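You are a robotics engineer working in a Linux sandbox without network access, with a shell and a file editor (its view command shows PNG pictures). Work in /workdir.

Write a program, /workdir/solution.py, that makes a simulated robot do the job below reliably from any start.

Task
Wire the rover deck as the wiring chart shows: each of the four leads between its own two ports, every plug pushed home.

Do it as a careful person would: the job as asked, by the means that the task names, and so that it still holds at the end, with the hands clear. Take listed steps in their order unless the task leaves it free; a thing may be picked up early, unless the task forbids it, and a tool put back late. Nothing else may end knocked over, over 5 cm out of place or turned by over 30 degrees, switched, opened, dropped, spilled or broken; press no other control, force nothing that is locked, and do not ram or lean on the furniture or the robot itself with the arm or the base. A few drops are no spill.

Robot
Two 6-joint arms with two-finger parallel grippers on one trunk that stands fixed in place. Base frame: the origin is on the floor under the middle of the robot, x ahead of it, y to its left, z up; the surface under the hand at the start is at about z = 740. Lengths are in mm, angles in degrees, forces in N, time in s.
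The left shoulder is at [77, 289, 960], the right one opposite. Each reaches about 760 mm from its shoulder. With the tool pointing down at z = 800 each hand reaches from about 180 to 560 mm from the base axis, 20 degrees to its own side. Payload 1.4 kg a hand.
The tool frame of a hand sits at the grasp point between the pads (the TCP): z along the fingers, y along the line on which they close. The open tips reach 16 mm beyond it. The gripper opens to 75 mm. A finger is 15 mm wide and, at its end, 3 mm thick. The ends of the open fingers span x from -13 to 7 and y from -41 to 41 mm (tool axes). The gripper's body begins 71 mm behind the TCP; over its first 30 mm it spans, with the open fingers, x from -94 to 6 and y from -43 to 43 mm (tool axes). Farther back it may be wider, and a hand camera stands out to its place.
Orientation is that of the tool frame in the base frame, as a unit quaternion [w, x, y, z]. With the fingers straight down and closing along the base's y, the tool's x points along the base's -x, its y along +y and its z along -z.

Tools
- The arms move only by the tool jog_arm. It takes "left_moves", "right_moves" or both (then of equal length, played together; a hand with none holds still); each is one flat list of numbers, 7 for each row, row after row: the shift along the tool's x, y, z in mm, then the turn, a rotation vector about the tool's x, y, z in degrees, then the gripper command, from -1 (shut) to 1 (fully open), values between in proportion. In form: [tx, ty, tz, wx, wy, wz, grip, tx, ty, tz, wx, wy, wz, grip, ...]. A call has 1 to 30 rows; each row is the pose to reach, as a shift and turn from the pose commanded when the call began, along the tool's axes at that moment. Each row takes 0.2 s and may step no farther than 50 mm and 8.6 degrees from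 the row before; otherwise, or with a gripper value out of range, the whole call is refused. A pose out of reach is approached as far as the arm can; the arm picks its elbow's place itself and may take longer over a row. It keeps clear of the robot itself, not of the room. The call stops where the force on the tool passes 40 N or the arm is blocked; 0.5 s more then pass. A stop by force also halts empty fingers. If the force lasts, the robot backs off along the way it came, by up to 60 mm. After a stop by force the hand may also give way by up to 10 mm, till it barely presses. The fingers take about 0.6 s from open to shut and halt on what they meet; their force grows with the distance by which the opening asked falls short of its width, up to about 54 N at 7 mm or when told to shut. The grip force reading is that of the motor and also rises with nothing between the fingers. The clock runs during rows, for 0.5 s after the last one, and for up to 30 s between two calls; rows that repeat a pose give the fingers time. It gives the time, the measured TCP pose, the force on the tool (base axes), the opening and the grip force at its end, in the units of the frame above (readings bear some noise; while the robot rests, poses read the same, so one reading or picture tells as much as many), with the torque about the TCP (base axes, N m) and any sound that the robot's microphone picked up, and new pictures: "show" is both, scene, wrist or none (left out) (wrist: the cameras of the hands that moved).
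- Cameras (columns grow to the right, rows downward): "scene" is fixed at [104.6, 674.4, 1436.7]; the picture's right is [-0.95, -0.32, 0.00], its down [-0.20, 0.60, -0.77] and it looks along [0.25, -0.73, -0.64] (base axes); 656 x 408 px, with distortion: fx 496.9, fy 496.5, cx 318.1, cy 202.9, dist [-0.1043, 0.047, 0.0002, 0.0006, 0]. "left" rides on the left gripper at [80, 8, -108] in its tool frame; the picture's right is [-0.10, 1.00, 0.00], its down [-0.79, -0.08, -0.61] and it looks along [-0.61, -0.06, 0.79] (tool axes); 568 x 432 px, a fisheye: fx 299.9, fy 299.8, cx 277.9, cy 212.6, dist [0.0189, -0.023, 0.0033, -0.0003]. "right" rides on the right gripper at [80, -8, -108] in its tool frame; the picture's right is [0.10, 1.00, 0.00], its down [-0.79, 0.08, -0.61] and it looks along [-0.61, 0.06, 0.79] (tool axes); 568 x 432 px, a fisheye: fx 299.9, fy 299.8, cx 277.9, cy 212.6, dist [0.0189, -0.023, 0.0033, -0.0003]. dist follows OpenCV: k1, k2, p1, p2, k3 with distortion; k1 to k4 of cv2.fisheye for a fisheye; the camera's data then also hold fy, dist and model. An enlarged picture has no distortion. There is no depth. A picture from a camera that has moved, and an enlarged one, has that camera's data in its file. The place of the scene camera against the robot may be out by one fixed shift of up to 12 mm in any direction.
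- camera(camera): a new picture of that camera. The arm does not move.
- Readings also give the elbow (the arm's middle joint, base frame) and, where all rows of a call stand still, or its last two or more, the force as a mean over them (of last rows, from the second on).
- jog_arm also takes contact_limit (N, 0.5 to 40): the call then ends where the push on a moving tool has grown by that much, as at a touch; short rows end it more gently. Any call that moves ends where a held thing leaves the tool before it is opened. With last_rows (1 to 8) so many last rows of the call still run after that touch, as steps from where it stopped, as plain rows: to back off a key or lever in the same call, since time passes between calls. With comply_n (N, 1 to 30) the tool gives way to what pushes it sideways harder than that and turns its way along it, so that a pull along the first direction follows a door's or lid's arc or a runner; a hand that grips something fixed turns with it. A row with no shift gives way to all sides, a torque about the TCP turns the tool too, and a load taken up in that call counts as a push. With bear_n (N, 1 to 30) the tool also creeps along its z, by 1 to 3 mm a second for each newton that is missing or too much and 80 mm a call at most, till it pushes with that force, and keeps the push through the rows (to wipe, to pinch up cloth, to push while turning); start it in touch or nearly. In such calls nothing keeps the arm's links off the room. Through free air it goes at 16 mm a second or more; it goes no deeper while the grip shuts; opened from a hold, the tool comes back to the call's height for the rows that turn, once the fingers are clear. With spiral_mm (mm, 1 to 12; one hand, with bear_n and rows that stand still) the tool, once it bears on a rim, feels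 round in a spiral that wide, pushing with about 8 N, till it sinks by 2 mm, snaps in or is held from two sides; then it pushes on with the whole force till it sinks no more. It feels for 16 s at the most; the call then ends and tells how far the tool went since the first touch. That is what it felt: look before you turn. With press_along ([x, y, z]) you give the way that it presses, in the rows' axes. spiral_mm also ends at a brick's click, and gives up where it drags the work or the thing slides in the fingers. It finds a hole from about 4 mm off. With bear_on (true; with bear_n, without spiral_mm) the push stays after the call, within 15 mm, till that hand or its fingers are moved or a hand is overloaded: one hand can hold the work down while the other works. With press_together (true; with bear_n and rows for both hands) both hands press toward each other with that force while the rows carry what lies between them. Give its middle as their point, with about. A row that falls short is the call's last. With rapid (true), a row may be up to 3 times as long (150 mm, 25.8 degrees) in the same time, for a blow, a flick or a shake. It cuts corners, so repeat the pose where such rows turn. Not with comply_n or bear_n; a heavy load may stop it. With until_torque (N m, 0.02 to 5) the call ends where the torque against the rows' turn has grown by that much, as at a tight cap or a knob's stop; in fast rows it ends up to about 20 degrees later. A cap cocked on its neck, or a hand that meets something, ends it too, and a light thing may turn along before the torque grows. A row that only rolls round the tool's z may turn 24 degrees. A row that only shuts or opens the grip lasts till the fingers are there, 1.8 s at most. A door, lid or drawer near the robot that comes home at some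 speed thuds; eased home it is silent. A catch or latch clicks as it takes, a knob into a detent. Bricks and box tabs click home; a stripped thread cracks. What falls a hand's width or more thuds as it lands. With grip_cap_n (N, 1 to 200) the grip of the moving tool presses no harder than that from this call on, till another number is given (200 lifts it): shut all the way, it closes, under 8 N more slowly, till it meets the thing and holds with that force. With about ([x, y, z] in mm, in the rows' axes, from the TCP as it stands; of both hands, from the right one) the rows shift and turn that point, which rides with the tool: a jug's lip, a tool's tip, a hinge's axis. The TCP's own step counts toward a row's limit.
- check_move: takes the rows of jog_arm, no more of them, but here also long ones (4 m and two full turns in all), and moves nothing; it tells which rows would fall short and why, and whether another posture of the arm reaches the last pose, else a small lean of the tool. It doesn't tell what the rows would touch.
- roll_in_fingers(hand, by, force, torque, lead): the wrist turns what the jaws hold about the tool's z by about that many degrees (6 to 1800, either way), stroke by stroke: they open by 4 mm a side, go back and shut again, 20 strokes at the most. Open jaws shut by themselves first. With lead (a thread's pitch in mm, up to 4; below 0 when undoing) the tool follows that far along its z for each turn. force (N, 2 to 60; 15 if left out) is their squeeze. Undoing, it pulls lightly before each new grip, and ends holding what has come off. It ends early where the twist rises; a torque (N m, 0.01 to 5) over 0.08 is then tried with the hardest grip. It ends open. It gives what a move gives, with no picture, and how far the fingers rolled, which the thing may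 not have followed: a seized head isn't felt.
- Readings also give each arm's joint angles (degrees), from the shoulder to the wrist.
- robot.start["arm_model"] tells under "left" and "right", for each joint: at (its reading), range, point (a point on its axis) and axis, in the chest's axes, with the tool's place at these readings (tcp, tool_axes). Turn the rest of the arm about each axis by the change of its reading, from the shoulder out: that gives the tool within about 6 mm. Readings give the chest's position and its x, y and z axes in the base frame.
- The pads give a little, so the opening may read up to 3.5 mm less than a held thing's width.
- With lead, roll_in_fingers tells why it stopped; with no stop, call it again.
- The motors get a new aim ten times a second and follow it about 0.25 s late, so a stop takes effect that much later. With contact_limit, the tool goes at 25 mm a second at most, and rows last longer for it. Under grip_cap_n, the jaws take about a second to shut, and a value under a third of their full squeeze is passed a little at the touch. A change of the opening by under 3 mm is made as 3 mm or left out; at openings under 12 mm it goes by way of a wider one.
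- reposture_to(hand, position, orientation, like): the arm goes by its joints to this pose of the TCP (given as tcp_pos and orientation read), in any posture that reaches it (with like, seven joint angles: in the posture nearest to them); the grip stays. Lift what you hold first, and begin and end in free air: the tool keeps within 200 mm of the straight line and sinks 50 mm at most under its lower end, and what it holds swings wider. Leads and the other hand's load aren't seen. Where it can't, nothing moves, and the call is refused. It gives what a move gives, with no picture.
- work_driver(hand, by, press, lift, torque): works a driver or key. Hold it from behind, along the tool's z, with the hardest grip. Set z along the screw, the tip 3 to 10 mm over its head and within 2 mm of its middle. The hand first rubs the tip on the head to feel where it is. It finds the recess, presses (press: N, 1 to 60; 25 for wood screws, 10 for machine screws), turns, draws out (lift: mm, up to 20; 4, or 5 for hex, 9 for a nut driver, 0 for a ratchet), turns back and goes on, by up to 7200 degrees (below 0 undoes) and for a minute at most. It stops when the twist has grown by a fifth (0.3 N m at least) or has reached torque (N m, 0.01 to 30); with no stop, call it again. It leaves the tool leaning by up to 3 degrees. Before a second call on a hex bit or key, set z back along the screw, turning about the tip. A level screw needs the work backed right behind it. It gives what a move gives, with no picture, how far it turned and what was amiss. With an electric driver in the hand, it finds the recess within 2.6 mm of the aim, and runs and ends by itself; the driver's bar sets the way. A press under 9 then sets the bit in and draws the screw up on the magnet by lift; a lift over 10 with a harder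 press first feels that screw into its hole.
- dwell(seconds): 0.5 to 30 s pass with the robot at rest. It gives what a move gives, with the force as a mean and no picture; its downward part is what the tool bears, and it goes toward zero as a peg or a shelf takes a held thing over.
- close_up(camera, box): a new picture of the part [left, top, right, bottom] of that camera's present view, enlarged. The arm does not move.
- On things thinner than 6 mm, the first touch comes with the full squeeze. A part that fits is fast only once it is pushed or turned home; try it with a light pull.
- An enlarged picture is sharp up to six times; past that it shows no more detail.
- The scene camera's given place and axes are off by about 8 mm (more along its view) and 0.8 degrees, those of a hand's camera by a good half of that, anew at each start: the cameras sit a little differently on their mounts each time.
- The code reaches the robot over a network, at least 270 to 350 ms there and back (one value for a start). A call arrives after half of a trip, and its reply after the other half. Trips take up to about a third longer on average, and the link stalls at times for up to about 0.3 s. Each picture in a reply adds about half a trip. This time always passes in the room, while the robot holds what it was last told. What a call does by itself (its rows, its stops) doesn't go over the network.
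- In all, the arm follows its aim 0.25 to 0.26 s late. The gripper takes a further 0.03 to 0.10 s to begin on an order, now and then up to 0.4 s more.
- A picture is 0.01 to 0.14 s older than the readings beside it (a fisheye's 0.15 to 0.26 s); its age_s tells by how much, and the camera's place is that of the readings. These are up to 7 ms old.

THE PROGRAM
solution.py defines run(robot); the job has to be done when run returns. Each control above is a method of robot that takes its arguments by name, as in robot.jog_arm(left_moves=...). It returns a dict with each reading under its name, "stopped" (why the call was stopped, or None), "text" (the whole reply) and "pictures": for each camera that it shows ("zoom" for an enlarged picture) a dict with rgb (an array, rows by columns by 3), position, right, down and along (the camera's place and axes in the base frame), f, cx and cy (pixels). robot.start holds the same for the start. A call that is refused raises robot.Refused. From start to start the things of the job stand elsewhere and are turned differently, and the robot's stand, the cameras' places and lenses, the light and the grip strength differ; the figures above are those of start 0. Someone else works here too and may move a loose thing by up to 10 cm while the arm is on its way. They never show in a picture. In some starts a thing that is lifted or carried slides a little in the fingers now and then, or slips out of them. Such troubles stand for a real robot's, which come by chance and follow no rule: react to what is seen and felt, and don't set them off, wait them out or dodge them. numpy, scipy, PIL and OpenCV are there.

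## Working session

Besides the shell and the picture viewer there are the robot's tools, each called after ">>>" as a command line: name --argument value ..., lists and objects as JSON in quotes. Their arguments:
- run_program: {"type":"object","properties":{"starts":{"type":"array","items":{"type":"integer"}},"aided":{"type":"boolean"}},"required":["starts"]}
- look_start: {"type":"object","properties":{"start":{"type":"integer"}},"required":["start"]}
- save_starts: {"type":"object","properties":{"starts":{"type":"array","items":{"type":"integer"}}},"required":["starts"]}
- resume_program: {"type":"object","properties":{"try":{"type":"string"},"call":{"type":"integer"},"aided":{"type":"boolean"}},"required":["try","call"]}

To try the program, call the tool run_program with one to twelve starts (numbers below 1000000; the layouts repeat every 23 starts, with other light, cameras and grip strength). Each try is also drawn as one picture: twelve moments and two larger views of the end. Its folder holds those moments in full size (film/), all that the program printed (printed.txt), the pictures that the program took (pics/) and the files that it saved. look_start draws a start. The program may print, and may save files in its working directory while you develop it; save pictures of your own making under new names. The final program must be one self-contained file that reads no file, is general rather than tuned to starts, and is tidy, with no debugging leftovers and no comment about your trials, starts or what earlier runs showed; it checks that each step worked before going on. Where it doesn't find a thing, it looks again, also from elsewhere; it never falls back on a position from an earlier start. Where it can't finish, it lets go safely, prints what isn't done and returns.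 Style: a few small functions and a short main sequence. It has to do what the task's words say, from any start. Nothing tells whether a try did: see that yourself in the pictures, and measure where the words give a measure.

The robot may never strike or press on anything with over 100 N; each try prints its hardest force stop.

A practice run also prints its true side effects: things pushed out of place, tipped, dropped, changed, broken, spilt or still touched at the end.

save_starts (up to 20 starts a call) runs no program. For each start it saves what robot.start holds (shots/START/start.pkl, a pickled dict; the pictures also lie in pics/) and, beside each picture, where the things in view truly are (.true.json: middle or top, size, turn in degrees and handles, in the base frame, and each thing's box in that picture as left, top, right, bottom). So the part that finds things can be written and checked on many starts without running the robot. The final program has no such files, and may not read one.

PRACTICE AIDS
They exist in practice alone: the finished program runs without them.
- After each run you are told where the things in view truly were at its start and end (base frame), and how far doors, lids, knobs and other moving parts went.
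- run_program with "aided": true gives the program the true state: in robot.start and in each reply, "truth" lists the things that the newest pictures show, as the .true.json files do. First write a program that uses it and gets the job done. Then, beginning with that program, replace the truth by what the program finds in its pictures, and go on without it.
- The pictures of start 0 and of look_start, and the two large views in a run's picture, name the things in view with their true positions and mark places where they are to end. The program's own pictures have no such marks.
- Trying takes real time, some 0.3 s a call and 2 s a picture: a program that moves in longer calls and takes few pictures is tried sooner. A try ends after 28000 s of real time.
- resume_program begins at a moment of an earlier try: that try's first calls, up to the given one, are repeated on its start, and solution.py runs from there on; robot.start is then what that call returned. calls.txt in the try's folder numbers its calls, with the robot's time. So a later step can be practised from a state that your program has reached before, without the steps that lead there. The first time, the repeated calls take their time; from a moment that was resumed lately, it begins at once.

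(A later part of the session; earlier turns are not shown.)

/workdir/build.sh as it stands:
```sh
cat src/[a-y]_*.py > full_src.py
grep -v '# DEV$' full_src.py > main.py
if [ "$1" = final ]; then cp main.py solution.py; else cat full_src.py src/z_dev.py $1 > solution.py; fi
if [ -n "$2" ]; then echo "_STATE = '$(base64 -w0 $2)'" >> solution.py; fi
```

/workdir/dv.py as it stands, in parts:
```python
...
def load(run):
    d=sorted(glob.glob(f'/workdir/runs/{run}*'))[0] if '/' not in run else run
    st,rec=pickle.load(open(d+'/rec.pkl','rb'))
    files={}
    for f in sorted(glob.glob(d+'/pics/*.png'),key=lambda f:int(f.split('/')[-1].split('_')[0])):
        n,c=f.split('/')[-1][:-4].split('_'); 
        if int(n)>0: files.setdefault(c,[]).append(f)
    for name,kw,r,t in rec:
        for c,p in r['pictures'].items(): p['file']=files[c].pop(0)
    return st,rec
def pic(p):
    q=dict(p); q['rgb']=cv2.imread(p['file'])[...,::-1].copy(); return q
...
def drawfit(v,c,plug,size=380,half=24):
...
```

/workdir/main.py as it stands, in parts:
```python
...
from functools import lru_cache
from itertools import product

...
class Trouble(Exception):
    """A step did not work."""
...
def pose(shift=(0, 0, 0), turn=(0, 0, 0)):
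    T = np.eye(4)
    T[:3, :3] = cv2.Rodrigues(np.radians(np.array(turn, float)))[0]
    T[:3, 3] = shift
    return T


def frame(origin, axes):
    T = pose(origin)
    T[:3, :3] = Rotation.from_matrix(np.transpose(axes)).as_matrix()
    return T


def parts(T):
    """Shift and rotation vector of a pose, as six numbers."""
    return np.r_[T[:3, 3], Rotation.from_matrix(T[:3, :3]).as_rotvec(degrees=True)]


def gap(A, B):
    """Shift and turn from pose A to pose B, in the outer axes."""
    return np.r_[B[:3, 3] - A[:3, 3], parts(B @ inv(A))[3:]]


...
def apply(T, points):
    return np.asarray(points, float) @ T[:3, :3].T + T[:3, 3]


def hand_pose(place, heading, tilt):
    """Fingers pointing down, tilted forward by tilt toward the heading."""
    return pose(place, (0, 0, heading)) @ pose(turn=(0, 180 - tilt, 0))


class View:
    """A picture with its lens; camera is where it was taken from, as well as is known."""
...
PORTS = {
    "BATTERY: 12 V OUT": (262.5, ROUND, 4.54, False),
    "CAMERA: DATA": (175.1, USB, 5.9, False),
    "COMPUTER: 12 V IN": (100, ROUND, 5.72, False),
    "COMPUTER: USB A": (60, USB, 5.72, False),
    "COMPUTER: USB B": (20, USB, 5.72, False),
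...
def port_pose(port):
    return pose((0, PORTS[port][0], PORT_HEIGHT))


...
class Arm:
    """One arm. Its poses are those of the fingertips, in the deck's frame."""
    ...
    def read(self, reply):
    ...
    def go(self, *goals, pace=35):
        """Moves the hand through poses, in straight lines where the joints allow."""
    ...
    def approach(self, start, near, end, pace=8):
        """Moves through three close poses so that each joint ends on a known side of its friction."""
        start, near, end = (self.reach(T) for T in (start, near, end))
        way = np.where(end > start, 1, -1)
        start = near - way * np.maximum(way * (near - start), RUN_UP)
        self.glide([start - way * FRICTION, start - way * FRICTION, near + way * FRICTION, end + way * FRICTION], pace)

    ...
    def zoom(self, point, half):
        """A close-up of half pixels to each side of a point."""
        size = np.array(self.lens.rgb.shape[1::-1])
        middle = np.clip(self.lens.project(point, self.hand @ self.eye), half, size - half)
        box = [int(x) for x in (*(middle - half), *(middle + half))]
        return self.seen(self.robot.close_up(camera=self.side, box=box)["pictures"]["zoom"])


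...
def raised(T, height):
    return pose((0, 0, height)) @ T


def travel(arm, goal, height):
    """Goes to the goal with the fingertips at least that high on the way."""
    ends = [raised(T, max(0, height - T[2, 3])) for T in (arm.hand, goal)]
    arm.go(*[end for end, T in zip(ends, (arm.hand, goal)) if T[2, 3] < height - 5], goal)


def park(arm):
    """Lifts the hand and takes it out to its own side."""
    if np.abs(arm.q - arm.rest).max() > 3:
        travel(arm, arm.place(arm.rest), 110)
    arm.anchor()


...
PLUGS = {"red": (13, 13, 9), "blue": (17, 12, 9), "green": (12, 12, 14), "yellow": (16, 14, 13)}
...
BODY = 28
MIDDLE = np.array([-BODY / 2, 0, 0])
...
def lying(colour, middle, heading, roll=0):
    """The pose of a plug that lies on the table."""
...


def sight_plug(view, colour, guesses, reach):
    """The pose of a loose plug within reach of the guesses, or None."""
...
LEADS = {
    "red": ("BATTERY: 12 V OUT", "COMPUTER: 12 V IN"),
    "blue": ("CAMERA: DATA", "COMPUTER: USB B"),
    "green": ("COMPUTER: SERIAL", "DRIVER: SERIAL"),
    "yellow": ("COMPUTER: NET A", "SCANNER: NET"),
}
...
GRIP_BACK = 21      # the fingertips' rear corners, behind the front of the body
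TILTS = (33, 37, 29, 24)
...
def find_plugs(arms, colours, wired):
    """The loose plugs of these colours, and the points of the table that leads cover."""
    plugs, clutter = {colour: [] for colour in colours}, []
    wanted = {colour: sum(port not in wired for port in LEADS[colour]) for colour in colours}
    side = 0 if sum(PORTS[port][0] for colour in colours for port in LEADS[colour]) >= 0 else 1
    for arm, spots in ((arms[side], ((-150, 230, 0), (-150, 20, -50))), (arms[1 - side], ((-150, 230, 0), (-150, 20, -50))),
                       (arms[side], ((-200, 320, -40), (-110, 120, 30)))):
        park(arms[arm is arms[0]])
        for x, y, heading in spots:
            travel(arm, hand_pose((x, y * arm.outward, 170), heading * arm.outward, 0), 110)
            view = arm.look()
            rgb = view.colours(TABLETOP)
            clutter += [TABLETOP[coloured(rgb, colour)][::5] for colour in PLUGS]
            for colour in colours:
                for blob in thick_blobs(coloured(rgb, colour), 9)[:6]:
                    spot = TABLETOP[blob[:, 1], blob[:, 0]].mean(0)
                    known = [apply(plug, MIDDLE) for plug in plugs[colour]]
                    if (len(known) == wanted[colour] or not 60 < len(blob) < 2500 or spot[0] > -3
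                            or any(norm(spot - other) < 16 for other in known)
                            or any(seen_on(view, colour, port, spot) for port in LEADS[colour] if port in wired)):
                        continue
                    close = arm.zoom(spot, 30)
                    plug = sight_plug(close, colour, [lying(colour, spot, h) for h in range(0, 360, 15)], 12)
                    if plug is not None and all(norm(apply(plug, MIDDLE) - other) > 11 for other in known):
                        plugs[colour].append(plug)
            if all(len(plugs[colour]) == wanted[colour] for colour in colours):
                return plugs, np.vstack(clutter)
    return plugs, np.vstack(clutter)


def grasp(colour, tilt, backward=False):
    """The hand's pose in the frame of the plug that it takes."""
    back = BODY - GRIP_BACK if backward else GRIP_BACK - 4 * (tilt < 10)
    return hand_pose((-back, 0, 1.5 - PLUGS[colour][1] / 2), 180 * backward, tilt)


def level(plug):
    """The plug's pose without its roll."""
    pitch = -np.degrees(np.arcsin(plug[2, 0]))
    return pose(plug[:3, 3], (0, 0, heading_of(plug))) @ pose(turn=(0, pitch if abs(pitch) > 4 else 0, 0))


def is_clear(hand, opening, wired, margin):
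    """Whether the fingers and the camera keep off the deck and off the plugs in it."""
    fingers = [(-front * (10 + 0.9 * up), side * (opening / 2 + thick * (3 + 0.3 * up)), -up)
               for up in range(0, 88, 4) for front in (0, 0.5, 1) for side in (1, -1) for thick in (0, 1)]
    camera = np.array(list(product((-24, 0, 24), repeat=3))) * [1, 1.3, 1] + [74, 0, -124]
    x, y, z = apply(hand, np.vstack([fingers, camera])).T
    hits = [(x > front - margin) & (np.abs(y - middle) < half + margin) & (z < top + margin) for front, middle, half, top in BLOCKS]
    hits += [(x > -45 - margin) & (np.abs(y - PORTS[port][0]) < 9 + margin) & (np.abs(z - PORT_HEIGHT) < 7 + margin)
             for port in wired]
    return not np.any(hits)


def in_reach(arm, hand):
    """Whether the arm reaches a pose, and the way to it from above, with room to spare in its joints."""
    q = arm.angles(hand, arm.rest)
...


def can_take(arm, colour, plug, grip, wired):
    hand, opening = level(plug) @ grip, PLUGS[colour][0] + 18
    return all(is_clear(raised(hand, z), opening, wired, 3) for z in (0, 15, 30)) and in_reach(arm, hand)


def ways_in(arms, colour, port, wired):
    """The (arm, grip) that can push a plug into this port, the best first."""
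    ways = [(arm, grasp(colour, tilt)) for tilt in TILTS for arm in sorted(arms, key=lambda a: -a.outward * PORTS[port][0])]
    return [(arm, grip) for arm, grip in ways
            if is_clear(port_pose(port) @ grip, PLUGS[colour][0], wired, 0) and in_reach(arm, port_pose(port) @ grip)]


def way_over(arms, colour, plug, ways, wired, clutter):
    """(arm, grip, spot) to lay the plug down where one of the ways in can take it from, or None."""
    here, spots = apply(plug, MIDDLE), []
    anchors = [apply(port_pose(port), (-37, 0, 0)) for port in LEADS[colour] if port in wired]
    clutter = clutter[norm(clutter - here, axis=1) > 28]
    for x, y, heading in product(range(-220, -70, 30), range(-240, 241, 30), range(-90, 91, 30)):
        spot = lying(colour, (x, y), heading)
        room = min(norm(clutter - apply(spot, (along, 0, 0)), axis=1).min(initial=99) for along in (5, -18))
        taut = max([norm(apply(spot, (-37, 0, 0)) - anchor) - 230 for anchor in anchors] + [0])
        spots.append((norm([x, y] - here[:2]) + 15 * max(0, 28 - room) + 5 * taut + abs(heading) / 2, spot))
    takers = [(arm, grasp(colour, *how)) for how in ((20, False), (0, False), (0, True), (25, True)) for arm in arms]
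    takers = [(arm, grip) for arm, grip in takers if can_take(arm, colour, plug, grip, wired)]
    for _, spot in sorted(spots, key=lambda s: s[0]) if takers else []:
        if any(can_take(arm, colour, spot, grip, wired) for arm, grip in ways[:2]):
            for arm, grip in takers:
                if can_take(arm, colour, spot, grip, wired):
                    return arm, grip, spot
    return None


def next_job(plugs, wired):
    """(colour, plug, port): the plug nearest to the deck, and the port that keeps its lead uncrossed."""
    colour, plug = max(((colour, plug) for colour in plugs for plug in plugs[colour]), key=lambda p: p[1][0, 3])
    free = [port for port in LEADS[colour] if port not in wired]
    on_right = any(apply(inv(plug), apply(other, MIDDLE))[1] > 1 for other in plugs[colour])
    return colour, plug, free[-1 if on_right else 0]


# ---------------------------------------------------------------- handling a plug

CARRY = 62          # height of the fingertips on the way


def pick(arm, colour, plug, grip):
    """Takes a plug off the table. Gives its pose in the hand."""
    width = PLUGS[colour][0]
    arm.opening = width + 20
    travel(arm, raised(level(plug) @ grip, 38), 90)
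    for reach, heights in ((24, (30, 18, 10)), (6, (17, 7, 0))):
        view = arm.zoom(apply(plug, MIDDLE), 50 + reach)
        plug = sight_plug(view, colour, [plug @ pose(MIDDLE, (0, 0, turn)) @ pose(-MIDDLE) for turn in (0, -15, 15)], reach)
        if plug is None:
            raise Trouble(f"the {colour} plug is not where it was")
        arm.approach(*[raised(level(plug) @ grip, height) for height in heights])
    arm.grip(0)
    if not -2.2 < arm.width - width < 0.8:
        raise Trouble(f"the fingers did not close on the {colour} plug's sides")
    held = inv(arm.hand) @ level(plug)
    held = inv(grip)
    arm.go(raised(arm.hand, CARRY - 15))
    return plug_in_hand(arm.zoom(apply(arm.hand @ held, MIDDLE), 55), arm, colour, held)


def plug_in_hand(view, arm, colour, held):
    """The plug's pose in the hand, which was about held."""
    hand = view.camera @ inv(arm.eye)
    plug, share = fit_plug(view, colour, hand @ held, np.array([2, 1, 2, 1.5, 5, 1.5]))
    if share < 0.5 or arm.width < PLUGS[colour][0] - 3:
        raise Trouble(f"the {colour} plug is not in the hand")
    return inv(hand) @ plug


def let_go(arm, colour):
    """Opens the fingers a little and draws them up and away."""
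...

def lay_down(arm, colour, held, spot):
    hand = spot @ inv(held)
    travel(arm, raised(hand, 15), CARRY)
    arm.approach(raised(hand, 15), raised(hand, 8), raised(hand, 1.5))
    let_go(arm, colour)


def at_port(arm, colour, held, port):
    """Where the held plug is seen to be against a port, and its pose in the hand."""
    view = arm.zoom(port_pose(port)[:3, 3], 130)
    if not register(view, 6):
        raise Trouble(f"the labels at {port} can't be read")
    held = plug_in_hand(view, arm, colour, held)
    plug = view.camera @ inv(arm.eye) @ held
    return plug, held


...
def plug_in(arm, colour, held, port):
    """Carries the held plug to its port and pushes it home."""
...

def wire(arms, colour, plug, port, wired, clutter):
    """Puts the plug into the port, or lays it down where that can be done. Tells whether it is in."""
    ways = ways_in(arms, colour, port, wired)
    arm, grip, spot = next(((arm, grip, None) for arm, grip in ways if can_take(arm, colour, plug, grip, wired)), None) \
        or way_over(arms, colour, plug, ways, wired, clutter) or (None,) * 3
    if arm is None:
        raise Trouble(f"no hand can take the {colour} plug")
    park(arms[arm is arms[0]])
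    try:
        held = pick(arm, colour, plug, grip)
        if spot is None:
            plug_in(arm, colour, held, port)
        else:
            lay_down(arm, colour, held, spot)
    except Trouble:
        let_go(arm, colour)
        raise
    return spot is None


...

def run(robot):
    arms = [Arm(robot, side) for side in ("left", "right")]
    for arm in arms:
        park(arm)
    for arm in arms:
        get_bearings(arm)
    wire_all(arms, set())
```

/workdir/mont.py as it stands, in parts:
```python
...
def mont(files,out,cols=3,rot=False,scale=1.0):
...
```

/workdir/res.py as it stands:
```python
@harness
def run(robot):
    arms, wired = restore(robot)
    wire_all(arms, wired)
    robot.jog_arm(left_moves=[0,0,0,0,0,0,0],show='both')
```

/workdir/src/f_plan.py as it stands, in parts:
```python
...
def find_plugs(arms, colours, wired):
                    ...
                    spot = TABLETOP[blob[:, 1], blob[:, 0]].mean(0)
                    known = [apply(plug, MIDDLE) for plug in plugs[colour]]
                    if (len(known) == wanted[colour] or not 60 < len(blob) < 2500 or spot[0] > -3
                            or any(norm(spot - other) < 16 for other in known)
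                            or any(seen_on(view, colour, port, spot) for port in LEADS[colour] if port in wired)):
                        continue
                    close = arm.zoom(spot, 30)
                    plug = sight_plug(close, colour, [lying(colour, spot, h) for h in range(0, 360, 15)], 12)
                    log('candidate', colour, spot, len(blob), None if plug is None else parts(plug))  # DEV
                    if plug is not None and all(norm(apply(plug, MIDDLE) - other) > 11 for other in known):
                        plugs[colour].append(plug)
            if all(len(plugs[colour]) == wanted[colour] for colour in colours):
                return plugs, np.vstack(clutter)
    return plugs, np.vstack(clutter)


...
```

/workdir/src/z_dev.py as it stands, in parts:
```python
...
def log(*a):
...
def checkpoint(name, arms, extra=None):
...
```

```bash
cd /workdir && python3 - <<'E'
import re
p='src/f_plan.py'; s=open(p).read()
s=s.replace('''                    if plug is not None and all(norm(apply(plug, MIDDLE) - other) > 11 for other in known):
                        plugs[colour].append(plug)
''','''                    if plug is not None:
                        sight = apply(plug, MIDDLE) - close.camera[:3, 3]
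                        plug[:3, 3] += sight * (PLUGS[colour][1] / 2 - apply(plug, MIDDLE)[2]) / sight[2]
                        if all(norm(apply(plug, MIDDLE) - other) > 11 for other in known):
                            plugs[colour].append(plug)
''')
s=s.replace("                    log('candidate', colour, spot, len(blob), None if plug is None else parts(plug))  # DEV\n","                    if plug is None: log('candidate', colour, spot, len(blob))  # DEV\n")
a=s.index('def grasp('); b=s.index('def level(')
s=s[:a]+'''class Grip:
    """A way to take a plug: hand is the hand's pose in the plug's frame. A leaning hand opens less."""

    def __init__(self, arm, colour, tilt, lean=0, backward=False):
        self.arm, self.opening = arm, PLUGS[colour][0] + (12 if lean else 18)
        back = BODY - GRIP_BACK if backward else GRIP_BACK - 4 * (tilt < 10)
        low = 1.5 - PLUGS[colour][1] / 2 + (self.opening / 2 - 2) * abs(np.sin(np.radians(lean)))
        self.hand = pose((-back, 0, low), (lean, 0, 0)) @ hand_pose((0, 0, 0), 180 * backward, tilt)

    def takes(self, plug, wired):
        hand = level(plug) @ self.hand
        return all(is_clear(raised(hand, z), self.opening, wired, 3) for z in (0, 15, 30)) and in_reach(self.arm, hand)


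'''+s[b:]
a=s.index('    fingers = [(-front'); b=s.index('    hits = [')
s=s[:a]+'''    fingers = [(-front * (10 + 0.9 * up), side * (opening / 2 + thick * np.interp(up, (0, 28, 68), (3, 7.5, 24))), -up)
               for up in range(0, 88, 3) for front in (0, 0.5, 1) for side in (1, -1) for thick in (0, 1)]
    box = np.array(list(product((-1, -0.5, 0, 0.5, 1), repeat=3)))
    body, camera = box * [50, 43, 15] + [-50, 0, -102], box * [24, 31, 24] + [74, 0, -124]
    x, y, z = apply(hand, np.vstack([fingers, body, camera])).T
'''+s[b:]
a=s.index('def can_take(')
s=s[:a]+'''def ways_in(arms, colour, port, wired):
    """The grips that can push a plug into this port, the best first."""
    grips = [Grip(arm, colour, tilt) for tilt in TILTS for arm in sorted(arms, key=lambda a: -a.outward * PORTS[port][0])]
    return [grip for grip in grips if can_push(grip.arm, colour, inv(grip.hand), port, wired)]


def can_push(arm, colour, held, port, wired):
    hand = port_pose(port) @ inv(held)
    return is_clear(hand, PLUGS[colour][0], wired, 0) and in_reach(arm, hand)


def free_spots(colour, near, wired, clutter):
    """Poses for a plug on the table, those first that are near, clear of leads and within its own lead's reach."""
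    anchors = [apply(port_pose(port), (-37, 0, 0)) for port in LEADS[colour] if port in wired]
    clutter, spots = clutter[norm(clutter - near, axis=1) > 28], []
    for x, y, heading in product(range(-220, -70, 30), range(-240, 241, 30), range(-90, 91, 30)):
        spot = lying(colour, (x, y), heading)
        room = min(norm(clutter - apply(spot, (along, 0, 0)), axis=1).min(initial=99) for along in (5, -18))
        taut = max([norm(apply(spot, (-37, 0, 0)) - anchor) - 230 for anchor in anchors] + [0])
        spots.append((norm([x, y] - near[:2]) + 15 * max(0, 28 - room) + 5 * taut + abs(heading) / 2, spot))
    return [spot for _, spot in sorted(spots, key=lambda s: s[0])]


def choose_grip(arms, colour, plug, port, wired, clutter):
    """(grip, None) to bring the plug to the port, or (grip, spot) to lay it where a hand can, or None."""
    ways = ways_in(arms, colour, port, wired)
    for grip in ways:
        if grip.takes(plug, wired):
            return grip, None
    others = [Grip(arm, colour, tilt, lean, backward) for lean in (0, 10, -10, 20, -20, 30, -30)
              for backward in (False, True) for tilt in (20, 33, 0) for arm in arms]
    others = list(islice((grip for grip in others if grip.takes(plug, wired)), 3))
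    for spot in free_spots(colour, apply(plug, MIDDLE), wired, clutter) if others else []:
        if any(grip.takes(spot, wired) for grip in ways[:2]):
            for grip in others:
                if grip.takes(spot, wired):
                    return grip, spot
    return None


def jobs(plugs, wired):
    """(colour, plug, port), from the deck outward, with the port that keeps each lead uncrossed."""
    for colour, plug in sorted(((c, plug) for c in plugs for plug in plugs[c]), key=lambda p: -p[1][0, 3]):
        free = [port for port in LEADS[colour] if port not in wired]
        on_right = any(apply(inv(plug), apply(other, MIDDLE))[1] > 1 for other in plugs[colour])
        yield colour, plug, free[-1 if on_right else 0]
'''
open(p,'w').write(s)
p='src/a_base.py'; s=open(p).read(); s=s.replace('import product','import islice, product'); open(p,'w').write(s)

p='src/g_work.py'; s=open(p).read()
a=s.index('def pick('); b=s.index('def plug_in_hand(')
s=s[:a]+'''def pick(grip, colour, plug):
    """Takes a plug off the table."""
    arm, width = grip.arm, PLUGS[colour][0]
    arm.opening = grip.opening
    travel(arm, raised(level(plug) @ grip.hand, 38), 90)
    for reach, heights in ((24, (30, 18, 12)), (6, (17, 7, 0))):
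        view = arm.zoom(apply(plug, MIDDLE), 50 + reach)
        plug = sight_plug(view, colour, [plug @ pose(MIDDLE, (0, 0, turn)) @ pose(-MIDDLE) for turn in (0, -15, 15)], reach)
        if plug is None:
            raise Trouble(f"the {colour} plug is not where it was")
        log('pick', parts(plug), 'hand', gap(level(plug) @ grip.hand, arm.hand))  # DEV
        arm.approach(*[raised(level(plug) @ grip.hand, height) for height in heights])
    log('down', gap(level(plug) @ grip.hand, arm.hand), arm.force)  # DEV
    arm.grip(0)
    log('width', arm.width)  # DEV
    if not -2.2 < arm.width - width < 2.2:
        raise Trouble(f"the fingers did not close on the {colour} plug's sides")
    arm.go(raised(arm.hand, CARRY - 15))


'''+s[b:]
a=s.index('def lay_down('); b=s.index('def at_port(')
s=s[:a]+'''def lay_down(grip, colour, spot):
    hand = spot @ grip.hand
    travel(grip.arm, raised(hand, 15), CARRY)
    grip.arm.approach(raised(hand, 15), raised(hand, 8), raised(hand, 1.5))
    let_go(grip.arm, colour)


'''+s[b:]
a=s.index('def wire('); b=s.index('def run(')
s=s[:a]+'''def wire(arms, colour, plug, port, grip, spot):
    """Puts the plug into the port, or lays it down on the spot."""
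    arm = grip.arm
    log('JOB', colour, port, parts(plug), arm.side, parts(grip.hand), None if spot is None else parts(spot))  # DEV
    park(arms[arm is arms[0]])
    try:
        pick(grip, colour, plug)
        if spot is None:
            held = inv(grip.hand)
            held = plug_in_hand(arm.zoom(apply(arm.hand @ held, MIDDLE), 55), arm, colour, held)
            plug_in(arm, colour, held, port)
        else:
            lay_down(grip, colour, spot)
    except Trouble:
        let_go(arm, colour)
        raise


def wire_all(arms, wired):
    troubles = 0  # DEV
    for turn in range(20):
        checkpoint(str(turn), arms, wired)  # DEV
        open_leads = {colour: sum(port not in wired for port in ports) for colour, ports in LEADS.items()}
        colours = [c for c in LEADS if open_leads[c] == 1] or [c for c in LEADS if open_leads[c]]
        if not colours:
            break
        try:
            plugs, clutter = find_plugs(arms, colours, wired)
            for colour, plug, port in jobs(plugs, wired):
                way = choose_grip(arms, colour, plug, port, wired, clutter)
                if way is not None:
                    wire(arms, colour, plug, port, *way)
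                    if way[1] is None:
                        wired.add(port)
                    break
            else:
                raise Trouble("no loose plug can be taken")
        except Trouble as trouble:
            log('TROUBLE', trouble)  # DEV
            troubles += 1  # DEV
            if troubles > 1: break  # DEV
    for arm in arms:
        park(arm)


'''+s[b:]
open(p,'w').write(s)
E
sh build.sh res.py runs/018_start0/cp_0.pkl && cat > t8.py <<'E'
from dv import *
from main import *
import time
ds,_=pickle.load(open('runs/018_start0/cp_0.pkl','rb')); arms=[]
for d in ds:
    A=Arm.__new__(Arm); A.__dict__.update(d); arms.append(A)
for c,port,y,hs in (('green','COMPUTER: SERIAL',0,(55,70,88,105,125)),('green','COMPUTER: SERIAL',-160,(55,70,88,105,125)),('blue','CAMERA: DATA',175,(-55,-70,-88,-105,-125))):
  for x in (-20,-26,-33,-45,-70):
    row=[]
    for h in hs:
        t=time.time(); w=choose_grip(arms,c,lying(c,(x,y),h),port,set(),np.zeros((0,3)))
        if w is None: row.append('none'); continue
        g=w[0].hand; z=g[:3,2]
        row.append('%s t%d l%d %s%s'%(w[0].arm.side[0],round(np.degrees(np.arcsin(z[0]))),round(np.degrees(np.arctan2(z[1],-z[2]))),'B' if g[0,0]>0 else '','' if w[1] is None else 'over %.1fs'%(time.time()-t)))
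    print(c,y,x,row)
E
python3 t8.py
```

```text
Traceback (most recent call last):
  File "/workdir/t8.py", line 2, in <module>
    from main import *
  File "/workdir/main.py", line 966
    for arm in arms:
IndentationError: expected an indented block after 'except' statement on line 965
```

```bash
cd /workdir && sed -i "s/^            log('TROUBLE', trouble)  # DEV/            print(\"Trying again:\", trouble)\n&/" src/g_work.py && sh build.sh res.py runs/018_start0/cp_0.pkl && python3 t8.py
```

```text
green 0 -20 ['l t33 l-20 over 0.1s', 'r t33 l-30 over 0.2s', 'none', 'l t-33 l-30 Bover 0.2s', 'l t-33 l-20 Bover 0.3s']
green 0 -26 ['l t33 l-10 over 0.1s', 'l t20 l-10 over 0.1s', 'r t20 l-10 over 0.1s', 'r t0 l-10 over 0.1s', 'r t0 l-10 over 0.1s']
green 0 -33 ['r t33 l0 ', 'r t37 l0 ', 'r t20 l-10 over 0.1s', 'r t20 l-10 over 0.1s', 'r t0 l-10 over 0.1s']
green 0 -45 ['r t33 l0 ', 'r t33 l0 ', 'r t33 l0 ', 'r t0 l0 over 0.1s', 'r t0 l0 over 0.1s']
green 0 -70 ['r t33 l0 ', 'r t33 l0 ', 'r t33 l0 ', 'r t24 l0 ', 'r t0 l0 over 0.1s']
green -160 -20 ['r t33 l-20 over 0.1s', 'r t33 l-30 over 0.1s', 'none', 'l t-33 l-30 Bover 0.3s', 'l t-33 l-20 Bover 0.3s']
green -160 -26 ['r t33 l-10 over 0.2s', 'r t20 l-10 over 0.2s', 'r t20 l-10 over 0.1s', 'r t0 l-10 over 0.1s', 'r t0 l-10 over 0.1s']
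green -160 -33 ['r t33 l0 ', 'r t37 l0 ', 'r t20 l-10 over 0.1s', 'r t0 l-10 over 0.1s', 'r t0 l-10 over 0.1s']
green -160 -45 ['r t33 l0 ', 'r t33 l0 ', 'r t33 l0 ', 'r t0 l0 over 0.1s', 'r t0 l0 over 0.1s']
green -160 -70 ['r t33 l0 ', 'r t33 l0 ', 'r t33 l0 ', 'r t20 l0 over 0.1s', 'r t0 l0 over 0.1s']
blue 175 -20 ['l t20 l30 over 0.1s', 'none', 'none', 'none', 'r t-33 l30 Bover 0.3s']
blue 175 -26 ['l t33 l10 over 0.1s', 'l t33 l10 over 0.1s', 'l t20 l20 over 0.1s', 'l t0 l20 over 0.1s', 'l t0 l10 over 0.1s']
blue 175 -33 ['l t33 l10 over 0.2s', 'l t20 l10 over 0.2s', 'l t20 l10 over 0.1s', 'l t0 l10 over 0.1s', 'l t0 l10 over 0.1s']
blue 175 -45 ['l t33 l0 ', 'l t33 l0 ', 'l t33 l0 ', 'l t0 l0 over 0.1s', 'l t0 l0 over 0.1s']
blue 175 -70 ['l t33 l0 ', 'l t33 l0 ', 'l t33 l0 ', 'l t29 l0 ', 'l t0 l0 over 0.1s']
```

>>> resume_program --try "runs/018_start0" --call 38

```text
start 0: the program ran to its end; ended at 434 s after 193 calls; force stops 0; side effects: none; picture: runs/019_start0/film.png
truly, at the start (base frame, mm): red deck lead middle [283.0, 155.0, 743.0]; red plug middle [250.0, 48.0, 746.0], turned 175.0 degrees; red plug middle [296.0, 44.0, 746.0], turned 175.0 degrees; blue deck lead middle [380.0, 186.0, 743.0]; blue plug middle [393.0, 76.0, 746.0], turned -161.0 degrees; blue plug middle [436.0, 90.0, 746.0], turned -161.0 degrees; green deck lead middle [422.0, -109.0, 743.0]; green plug middle [403.0, 4.0, 746.0], turned -2.0 degrees; green plug middle [449.0, 2.0, 746.0], turned -2.0 degrees; yellow deck lead middle [237.0, -233.0, 742.0]; yellow plug middle [270.0, -115.0, 747.0], turned -26.0 degrees; yellow plug middle [311.0, -135.0, 747.0], turned -26.0 degrees
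truly, at the end (base frame, mm): red deck lead middle [297.0, 204.0, 743.0]; red plug middle [252.0, 48.0, 746.0], turned 176.0 degrees; red plug middle [450.0, 262.0, 746.0], turned -77.0 degrees; blue deck lead middle [364.0, 97.0, 760.0]; blue plug middle [466.0, 20.0, 776.0], turned -90.0 degrees; blue plug middle [466.0, 175.0, 776.0], turned -89.0 degrees; green deck lead middle [366.0, -97.0, 768.0]; green plug middle [468.0, -172.0, 776.0], turned 117.0 degrees; green plug middle [468.0, -19.0, 776.0], turned -70.0 degrees; yellow deck lead middle [300.0, -262.0, 751.0]; yellow plug middle [268.0, -115.0, 747.0], turned -14.0 degrees; yellow plug middle [461.0, -260.0, 777.0], turned -89.0 degrees; gps receiver middle [410.0, 520.0, 748.0], turned -90.0 degrees; teal mailer right inner wall middle [373.0, 617.0, 741.0], turned to 0.0 degrees (shut 90.0, open 0.0); teal mailer right wall top middle [373.0, 649.0, 741.0], turned to 0.0 degrees (shut 90.0, open 0.0); teal mailer right front ear middle [291.0, 691.0, 741.0], turned to -0.0 degrees (shut 90.0, open 0.0)
truly, parts that move: teal mailer right inner wall turns from 90 (shut) to 0 (open) degrees: 0 at the start, 0 to 0 on the way, 0 at the end; teal mailer right wall top turns from 90 (shut) to 0 (open) degrees: 0 at the start, 0 to 0 on the way, 0 at the end; teal mailer right front ear turns from 90 (shut) to 0 (open) degrees: -0 at the start, -0 to -0 on the way, -0 at the end
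Trying again: the labels at SCANNER: NET can't be read
Trying again: the labels at BATTERY: 12 V OUT can't be read
```

```bash
cd /workdir && cat > lg.sh <<'E'
# usage: sh lg.sh NNN [grep-pattern]
cat runs/$1*/log.txt | sed 's/  */ /g; s/\[ /[/g; s/\.\([0-9]\)[0-9]\b/.\1/g' | grep -E "${2:-.}" | cut -c1-${3:-170}
E
sh lg.sh 019 | head -70
```

```text
0 CHECKPOINT 0
10 JOB green DRIVER: SERIAL [-33.7 18.5 5.9 -1.6 -1.1 86.7 ] right [-21. 0. -2.7 -2.4 159.4 -13.9] [-116. 30. 6. 0. 0. 0.]
13 pick [-32.7 18.0 5.7 -1.0 -2.7 88.0] hand [-1.9 -0.8 37.5 -0.3 -0.2 -1.6]
15 pick [-32.6 18.8 5.7 -0.3 -1.8 88.1] hand [-1.2 -0.0 13.2 0.2 0.1 -0.0]
16 down [0.4 0.4 2.4 0.0 -0.4 -0.2] [-0.2 -0.1 4.2]
17 width 11.4
23 CHECKPOINT 1
34 JOB blue CAMERA: DATA [-41.2 79.9 6.0 0.3 -0.4 -72.1] left [-21. 0. -4.5 0. 147. 0. ] None
36 pick [-40.8 73.8 4.1 0.5 -0.2 -71.6] hand [-0.0 7.6 40.3 0.3 0.2 -0. ]
38 pick [-40.3 75.6 4.8 0.4 -0.8 -71.3] hand [-0.9 -0.7 11.3 0.3 0.0 -0.0]
39 down [-1.6 -0.5 0.0 -0.0 -0.0 -0.1] [-3.1 0.9 2.7]
40 width 15.9
42 held 0.7 [-20.9 -0.0 -4.3 -0.1 146.9 -0.1] 15.9
45 held 0.8 [-20.9 0.0 -4.3 -0.4 146.7 0.3] 15.9
45 at CAMERA: DATA [-18.1 -1.5 -0.6 -0.6 -0.8 -0.2] model [-18.0 0.1 -1.3 -0.3 0.2 -0.2] [-3.6 1.8 -0.6]
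47 held 0.8 [-20.9 0.0 -4.3 -0.3 146.6 0.6 ] 15.9
47 at CAMERA: DATA [-10.0 0.5 -2.3 0.1 1.0 0.1] model [-9.7 2.2 -3.4 0.5 2.1 0.2 ] [-3.3 0.3 0.4]
49 held 0.8 [-20.8 0.1 -4.3 -0.3 145.7 0.6] 15.9
49 at CAMERA: DATA [-9.1 -0.9 0.7 0.1 1.6 -0.1 ] model [-8.8 0.8 -0.5 0.5 2.5 -0.1 ] [-3.7 1.1 1.3]
50 push 20 
51 held 0.8 [-20.8 0.0 -4.3 -0.3 145.6 0.6 ] 15.9
51 at CAMERA: DATA [-4.8 -0.1 0.6 -0.1 0.8 0.0] model [-5.1 0.2 -0.3 0.3 1.8 0.0] [0.2 -1.9 1.8]
52 REPLY stopped in row 9 (left hand): the arm was blocked; the commanded pose is now the measured one ['heard: snap']
52 push 26 snap
53 held 0.7 [-20.6 0.0 -4.4 -0.1 145.5 0.5] 15.9
53 at CAMERA: DATA [-0.9 -0.0 0.6 -0.5 0.3 0.1 ] model [-1.3 2.2 -0.1 0.0 1.5 0.4] [0.8 -1. -6.6]
56 CHECKPOINT 2
59 JOB blue COMPUTER: USB B [-84.8 89.0 5.9 0.4 0.1 -43.9] left [-21. 0. -4.5 0. 147. 0. ] None
61 pick [-84.6 81.7 5.3 0.0 0.2 -43.8] hand [-0.7 9.5 37.6 0.2 0.2 0.3]
63 pick [-83.8 83.2 5.3 0.1 -0.1 -43.5] hand [-2.4 -0.7 11.5 0.2 0.1 -0.2]
64 down [-0.9 0.7 0.3 0.2 0.0 -0.0] [-0.8 -0.7 4.3]
65 width 15.9
67 held 0.7 [-22.0 -0.0 -4.4 -0.3 147.3 -0.0] 15.9
70 held 0.7 [-22.0 0.0 -4.4 0.1 147.6 -0.1] 15.9
70 at COMPUTER: USB B [-16.7 -0.2 1.2 -0.2 -0.4 0.0] model [-16.6 0.2 0.8 -0.1 -0.5 0.4] [-2.6 1.4 0.7]
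72 held 0.7 [-22.0 0.0 -4.4 0.0 147.2 -0.0] 15.9
72 at COMPUTER: USB B [-9.3 -1.2 0.4 0.0 0.9 -0.2] model [-8.8 -0.3 0.2 0.2 0.9 0.1] [-4.9 2.6 1.5]
74 held 0.7 [-21.9 0.0 -4.5 -0.0 147.0 0.0] 15.9
74 at COMPUTER: USB B [-9.2 0.6 0.4 0.0 0.7 -0.4] model [-8.6 1.5 -0.2 0.2 0.6 0.0] [-4.3 2.3 0.7]
75 push 20 
76 held 0.8 [-21.8 0.0 -4.5 -0.1 147.0 0.2] 15.9
76 at COMPUTER: USB B [-4.8 0.2 0.4 -0.5 -0.0 -0.3] model [-4.8 0.5 0.6 -0.3 -0.0 0.2] [0.2 1.6 -1.2]
77 REPLY None ['heard: snap']
77 push 26 snap
78 held 0.7 [-21.7 0.0 -4.6 -0.2 147.0 -0.2] 15.9
78 at COMPUTER: USB B [-0.8 0.1 0.5 0.1 -0.5 0.0] model [-0.6 0.6 0.3 0.2 -0.4 0.4] [-1.5 0.2 1.6]
80 CHECKPOINT 3
89 JOB green DRIVER: SERIAL [-79.3 21.3 5.9 0.4 0.5 42.7 ] right [-21. 0. -4.5 0. 147. 0. ] None
91 pick [-75.6 27.7 5.5 0.5 0.3 42.3] hand [-0.5 -13.5 32. -0.9 0.0 -0.5]
93 pick [-75.6 29.1 6.0 1.1 -0.1 42.3] hand [0.7 -6.0 4.2 -0.5 0.5 -0.3]
94 down [3.5 -5.0 0.7 -0.3 0.0 -0.2] [-1.6 -2.7 9.3]
95 width 11.0
97 held 0.6 [-20.2 -0.3 -4.2 1.7 147.3 0.7] 11.0
100 held 0.7 [-19.7 -0.1 -4.4 1.9 147.3 1.2] 11.0
100 at DRIVER: SERIAL [-23.9 -5.5 -3.9 -1.2 -0.2 -1.0] model [-21.2 -6.2 -5.6 -1.3 0.3 -0.4] [-3.8 -0.8 0.7]
102 held 0.7 [-19.9 -0.1 -4.3 1.1 147.1 1.0] 11.0
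102 at DRIVER: SERIAL [-14.3 -7.4 -9.2 -0.7 1.7 -0.2] model [-12.1 -8.1 -10.6 -0.8 2.2 -0.1 ] [-3.8 -1.1 0.5]
104 held 0.7 [-19.7 -0.1 -4.5 2.0 147.4 1.3] 11.0
104 at DRIVER: SERIAL [-12.9 0.5 1.0 -1.6 0.7 0.3] model [-10.3 -0.3 -0.5 -1.7 1.2 0.6] [-5.1 -1.5 0.7]
105 push 20 
106 held 0.7 [-19.9 -0.1 -4.2 1.2 147.5 1.3] 11.0
106 at DRIVER: SERIAL [-5.9 0.3 0.5 -1.0 -0.1 -0.3 ] model [-4.6 0.4 -0.8 -1.1 0.5 -0.4] [0.8 -0.3 -1.4]
107 REPLY stopped in row 9 (right hand): the arm was blocked; the commanded pose is now the measured one ['heard: snap']
107 push 26 snap
108 held 0.7 [-20.1 -0.1 -4.2 0.9 147.6 0.8] 11.0
108 at DRIVER: SERIAL [-0.3 0.0 0.6 -0.6 -0.1 0.3] model [1.0 -0.8 -0.4 -0.8 0.6 0.0] [1.3 -0.1 -4.3]
111 CHECKPOINT 4
114 JOB green COMPUTER: SERIAL [-134.1 -5.9 6.0 0.3 0.0 68.4] right [-21. 0. -4.5 0. 147. 0. ] None
116 pick [-133.0 2.5 5.1 1.2 0.6 68.4] hand [-0.8 -9.2 37.8 -0.2 0.1 -0.4]
118 pick [-132.0 1.5 5.4 0.5 -0.1 68.1] hand [-0.6 0. 11.7 0.0 0.0 0.3]
```

```bash
cd /workdir && sh lg.sh 019 | tail -n +71 | grep -v held
```

```text
119 down [-1.6 -0.7 0.7 -0.0 -0.0 -0.1] [-1.5 -2.6 5.1]
120 width 11.1
125 at COMPUTER: SERIAL [-23.2 -2.6 -0.5 -0.7 -0.8 -0.0] model [-22.4 -2.1 -0.3 -0.6 -0.7 -0.1] [-2.2 -1.1 1.3]
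127 at COMPUTER: SERIAL [-15.1 -1.4 -1.4 -0.8 1.8 0.5] model [-14.1 -0.9 -0.9 -0.7 1.2 0.3] [-4.2 -1.9 0.5]
129 at COMPUTER: SERIAL [-13.2 1.4 0.5 -0.3 -0.5 0.3] model [-12.5 1.5 1. -0.3 0.3 0.2] [-5.2 -1.8 0. ]
131 at COMPUTER: SERIAL [-14.3 1.1 -0.0 -0.0 0.5 0.7] model [-13.4 1.2 0.6 -0.0 0.8 0.5] [-3.5 -2.3 0.6]
132 push 20 
133 at COMPUTER: SERIAL [-6.7 1.4 0.4 0.7 -1.1 0.2] model [-6.3 1.8 1.4 0.8 -0.8 0.0] [3.6 1.9 -1.4]
134 REPLY None ['heard: snap']
134 push 26 snap
135 at COMPUTER: SERIAL [-3.1 1.3 0.6 0.2 -0.6 0.9] model [-2.1 1.9 1.6 0.2 -0.4 0.5] [0. -0.5 -2.5]
136 REPLY stopped in row 11 (right hand): the arm was blocked; the commanded pose is now the measured one []
136 push 32 
137 at COMPUTER: SERIAL [-1.7 0.9 0.9 0.9 1.1 0.3] model [-0.5 1.0 1.9 1.0 1.6 -0.0] [-1.2 -1.2 -3. ]
140 CHECKPOINT 5
149 JOB yellow SCANNER: NET [-164.5 -126.5 6.9 -0.6 -0.0 62.1] right [-21. 0. -5.5 0. 147. 0. ] None
152 pick [-162.4 -122.4 4.8 -0.2 -0.0 62.9 ] hand [-2.8 -6.2 38.5 -0.3 0.0 -1.2]
154 pick [-161.6 -122.4 5.0 -0.2 -0.3 62.7] hand [-2.0 -1.2 11.0 -0.1 0.2 0.0]
155 down [-1.4 -1.1 0.2 -0.1 0.1 -0.1 ] [-1. -0.5 7.2]
156 width 15.0
161 at SCANNER: NET [-23.3 2.5 1.7 -0.2 -0.8 -1.1] model [-21.2 0.0 -0.8 -0.3 -0.8 -0.4] [-2.4 0.1 0.1]
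163 at SCANNER: NET [-11.1 -1.7 -3.9 -0.2 0.6 0.3 ] model [-10.0 -4.0 -5.9 -0.4 0.6 0.2] [-4.2 0.8 0.9]
165 at SCANNER: NET [-10.6 0.8 2.2 0. 0.6 0.6] model [-9.4 -1.5 0.5 -0.2 0.7 0.7] [-3. -0.4 -0.3]
166 push 20 
169 TROUBLE the labels at SCANNER: NET can't be read
169 CHECKPOINT 6
178 JOB red BATTERY: 12 V OUT [-183.1 38.2 6.3 1.6 -0.3 -83.8] left [-21. 0. -5. 0. 147. 0.] None
180 pick [-184.1 30.4 6.4 0.1 -0.2 -83.2] hand [-0.5 10.0 29.5 1.1 0.6 -0.3]
182 pick [-184.2 30.5 6.9 -0.0 -0.6 -83.3] hand [-1.1 3.8 3.3 0.6 0.4 0.3]
183 down [-0.0 2.0 -0.5 0.3 0.3 0.2] [-2.6 2.1 12.1]
184 width 12.1
191 TROUBLE the labels at BATTERY: 12 V OUT can't be read
193 real time 592.5093779563904 cpu 10.020906817 {'jog_arm': (102, 450), 'camera': (9, 14), 'close_up': (79, 118), 'reposture_to': (3, 2)}
```

View /workdir/runs/019_start0/film.png

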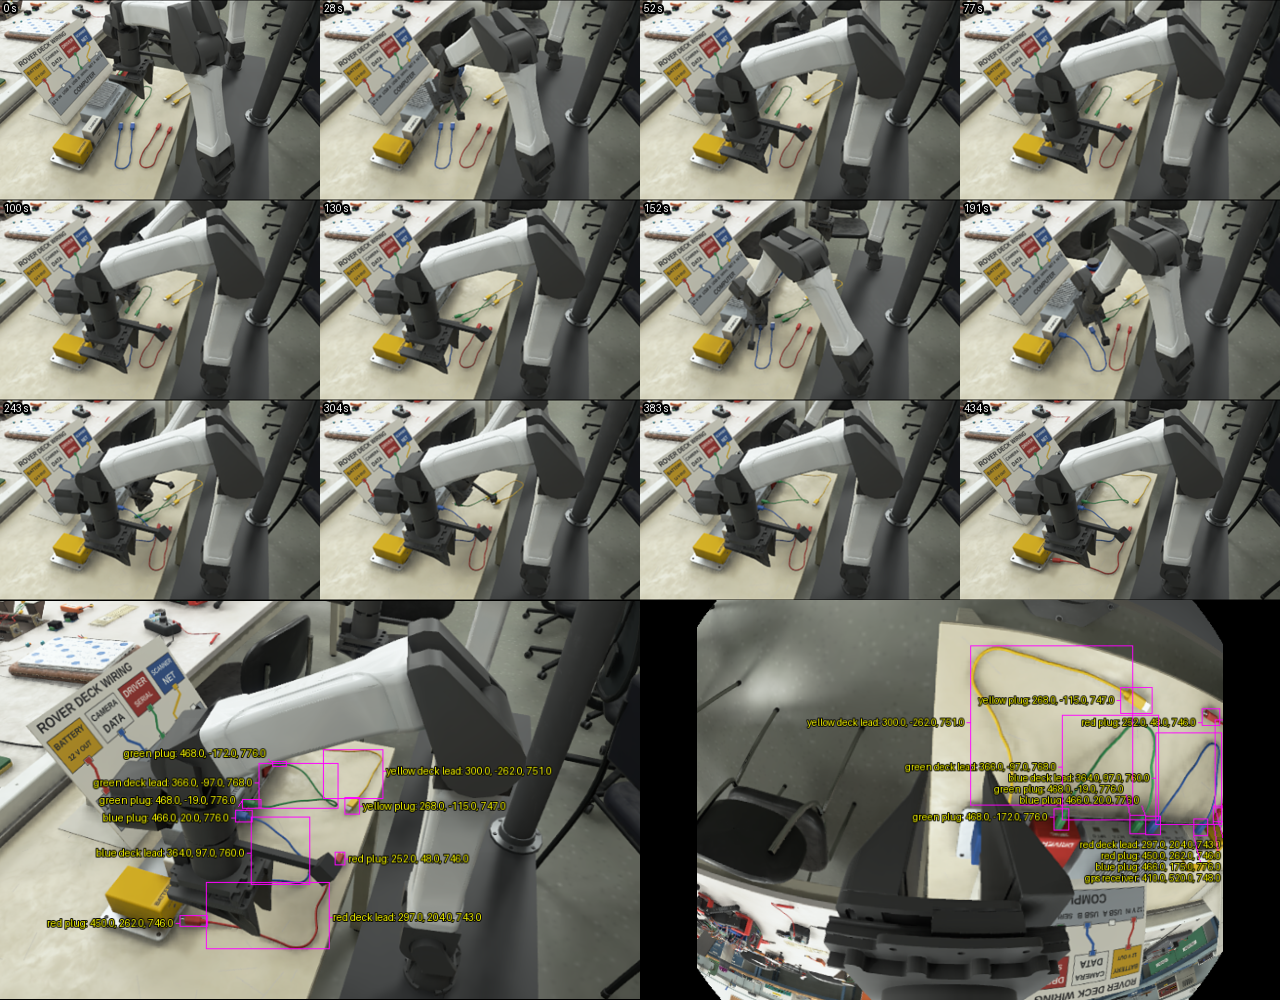

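```bash
cd /workdir && sh lg.sh 019 '^(12[2-9]|13[0-9]) ' | grep held; cat mont.py; cat > t9.py <<'E'
from dv import *
from main import *
st,rec=load('019')
ims=[]
for n in (135,165,167,189):
    r=rec[n-1][2]; print(n,rec[n-1][0],list(r['pictures']))
    if r['pictures']: ims.append(cv2.resize(cv2.imread(r['pictures']['zoom']['file'])[::-1,::-1],(600,600)))
cv2.imwrite('v/m.png',np.vstack([np.hstack(ims[:2]),np.hstack(ims[2:])]))
E
python3 t9.py
```

```text
122 held 0.6 [-20.7 -0.3 -4.6 2.9 146.6 0.1 ] 11.0
125 held 0.6 [-21.1 -0.2 -4.3 3. 147.1 0.6] 11.0
127 held 0.6 [-20.5 -0.2 -4.7 3.3 146.5 0.8] 11.0
129 held 0.6 [-20.2 -0.2 -4.8 3.5 146.5 0.7] 11.0
131 held 0.6 [-19.9 -0.2 -5.0 3.8 146.2 0.5] 11.0
133 held 0.6 [-20.3 -0.2 -4.7 3.7 146.6 0.2] 11.0
135 held 0.5 [-20.0 -0.2 -4.9 3.8 146.3 0.3] 11.0
137 held 0.6 [-20.2 -0.2 -4.8 3.0 146.4 0.6] 11.0
import cv2, numpy as np, sys
def mont(files,out,cols=3,rot=False,scale=1.0):
    ims=[cv2.imread(f) if isinstance(f,str) else f for f in files]
    if rot: ims=[i[::-1,::-1] for i in ims]
    if scale!=1: ims=[cv2.resize(i,None,fx=scale,fy=scale,interpolation=cv2.INTER_AREA if scale<1 else cv2.INTER_CUBIC) for i in ims]
    h=max(i.shape[0] for i in ims); w=max(i.shape[1] for i in ims)
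    rows=(len(ims)+cols-1)//cols
    M=np.zeros((rows*h,cols*w,3),np.uint8)
    for k,i in enumerate(ims):
        y,x=k//cols*h,k%cols*w
        M[y:y+i.shape[0],x:x+i.shape[1]]=i
        if isinstance(files[k],str): cv2.putText(M,files[k].split('/')[-1][:-4],(x+4,y+14),0,0.45,(255,0,255),1)
    cv2.imwrite(out,M)
if __name__=='__main__':
    a=sys.argv
    mont(a[5:],a[1],int(a[2]),a[3]=='r',float(a[4]))
135 close_up ['zoom']
165 close_up ['zoom']
167 close_up ['zoom']
189 close_up ['zoom']
```

View /workdir/v/m.png

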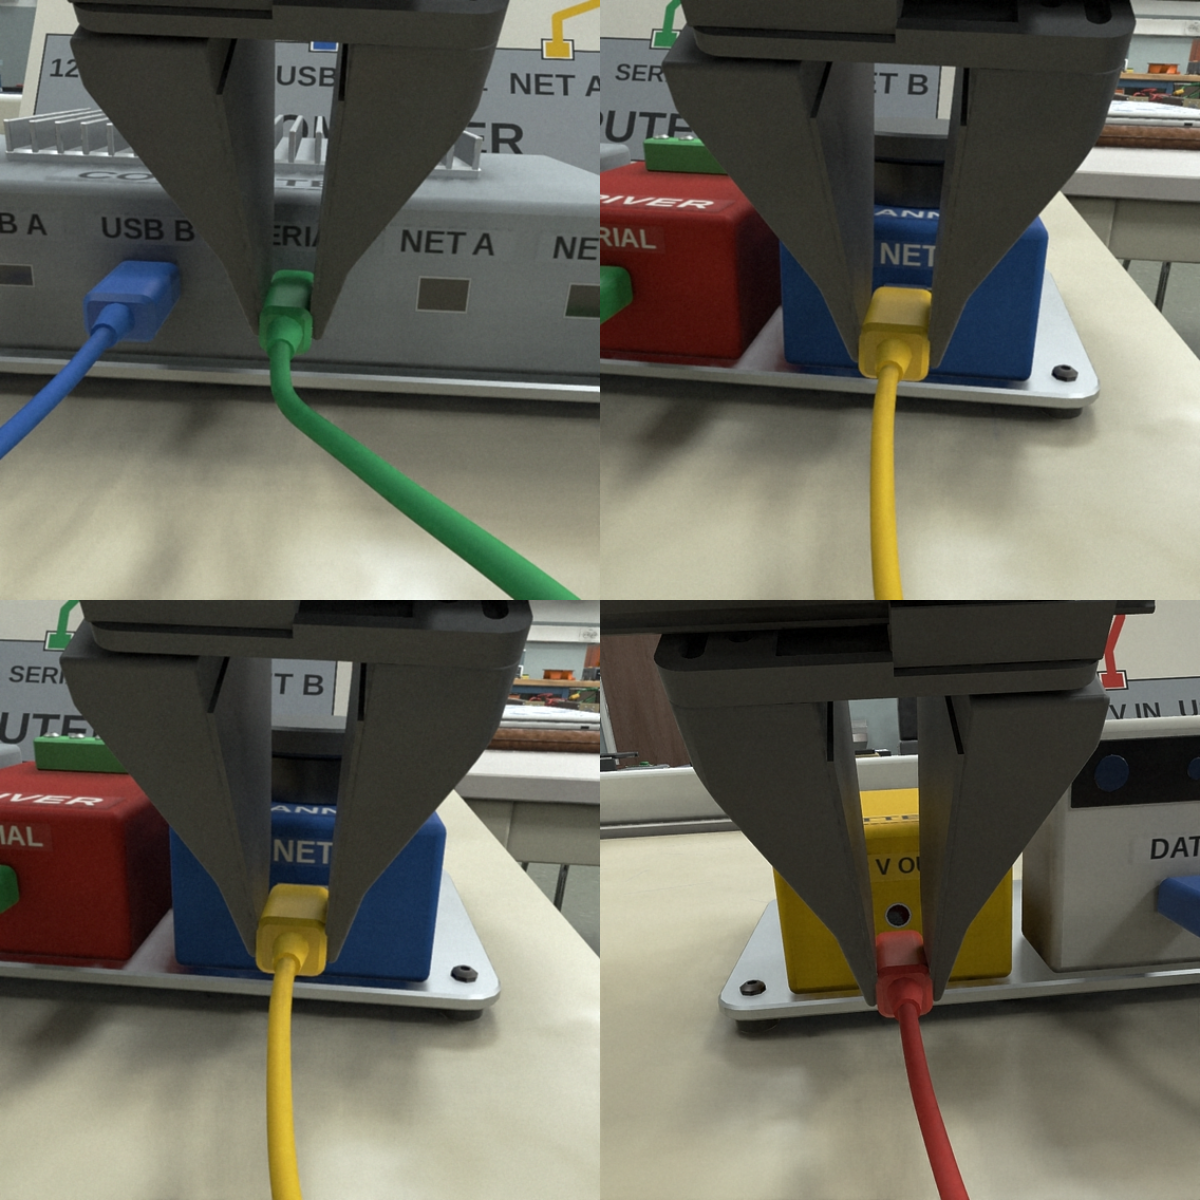

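```bash
cd /workdir && cat > fv.py <<'E'
# usage: fv.py RUN call call ...  : draws the last plug fit made after each call
from dv import *
from main import *
run=sys.argv[1]; st,rec=load(run); F=pickle.load(open(sorted(glob.glob(f'runs/{run}*'))[0]+'/fits.pkl','rb'))
ims=[]
for n in map(int,sys.argv[2:]):
    fs=[f for f in F if f[0]==n-1]
    if not fs: print('no fit',n); continue
    i,cam,c,guess,slack,(plug,share)=max(fs,key=lambda f:f[5][1])
    v=View(pic(rec[n-1][2]['pictures']['zoom'])); v.camera=cam
    im=drawfit(v,c,plug,size=330,half=22); cv2.putText(im,'%d %.2f'%(n,share),(4,16),0,0.5,(255,0,255),1); ims.append(im)
mont(ims,'v/m.png',cols=min(4,len(ims)))
E
python3 fv.py 019 53 108 122 135
```

```text
(no output)
```

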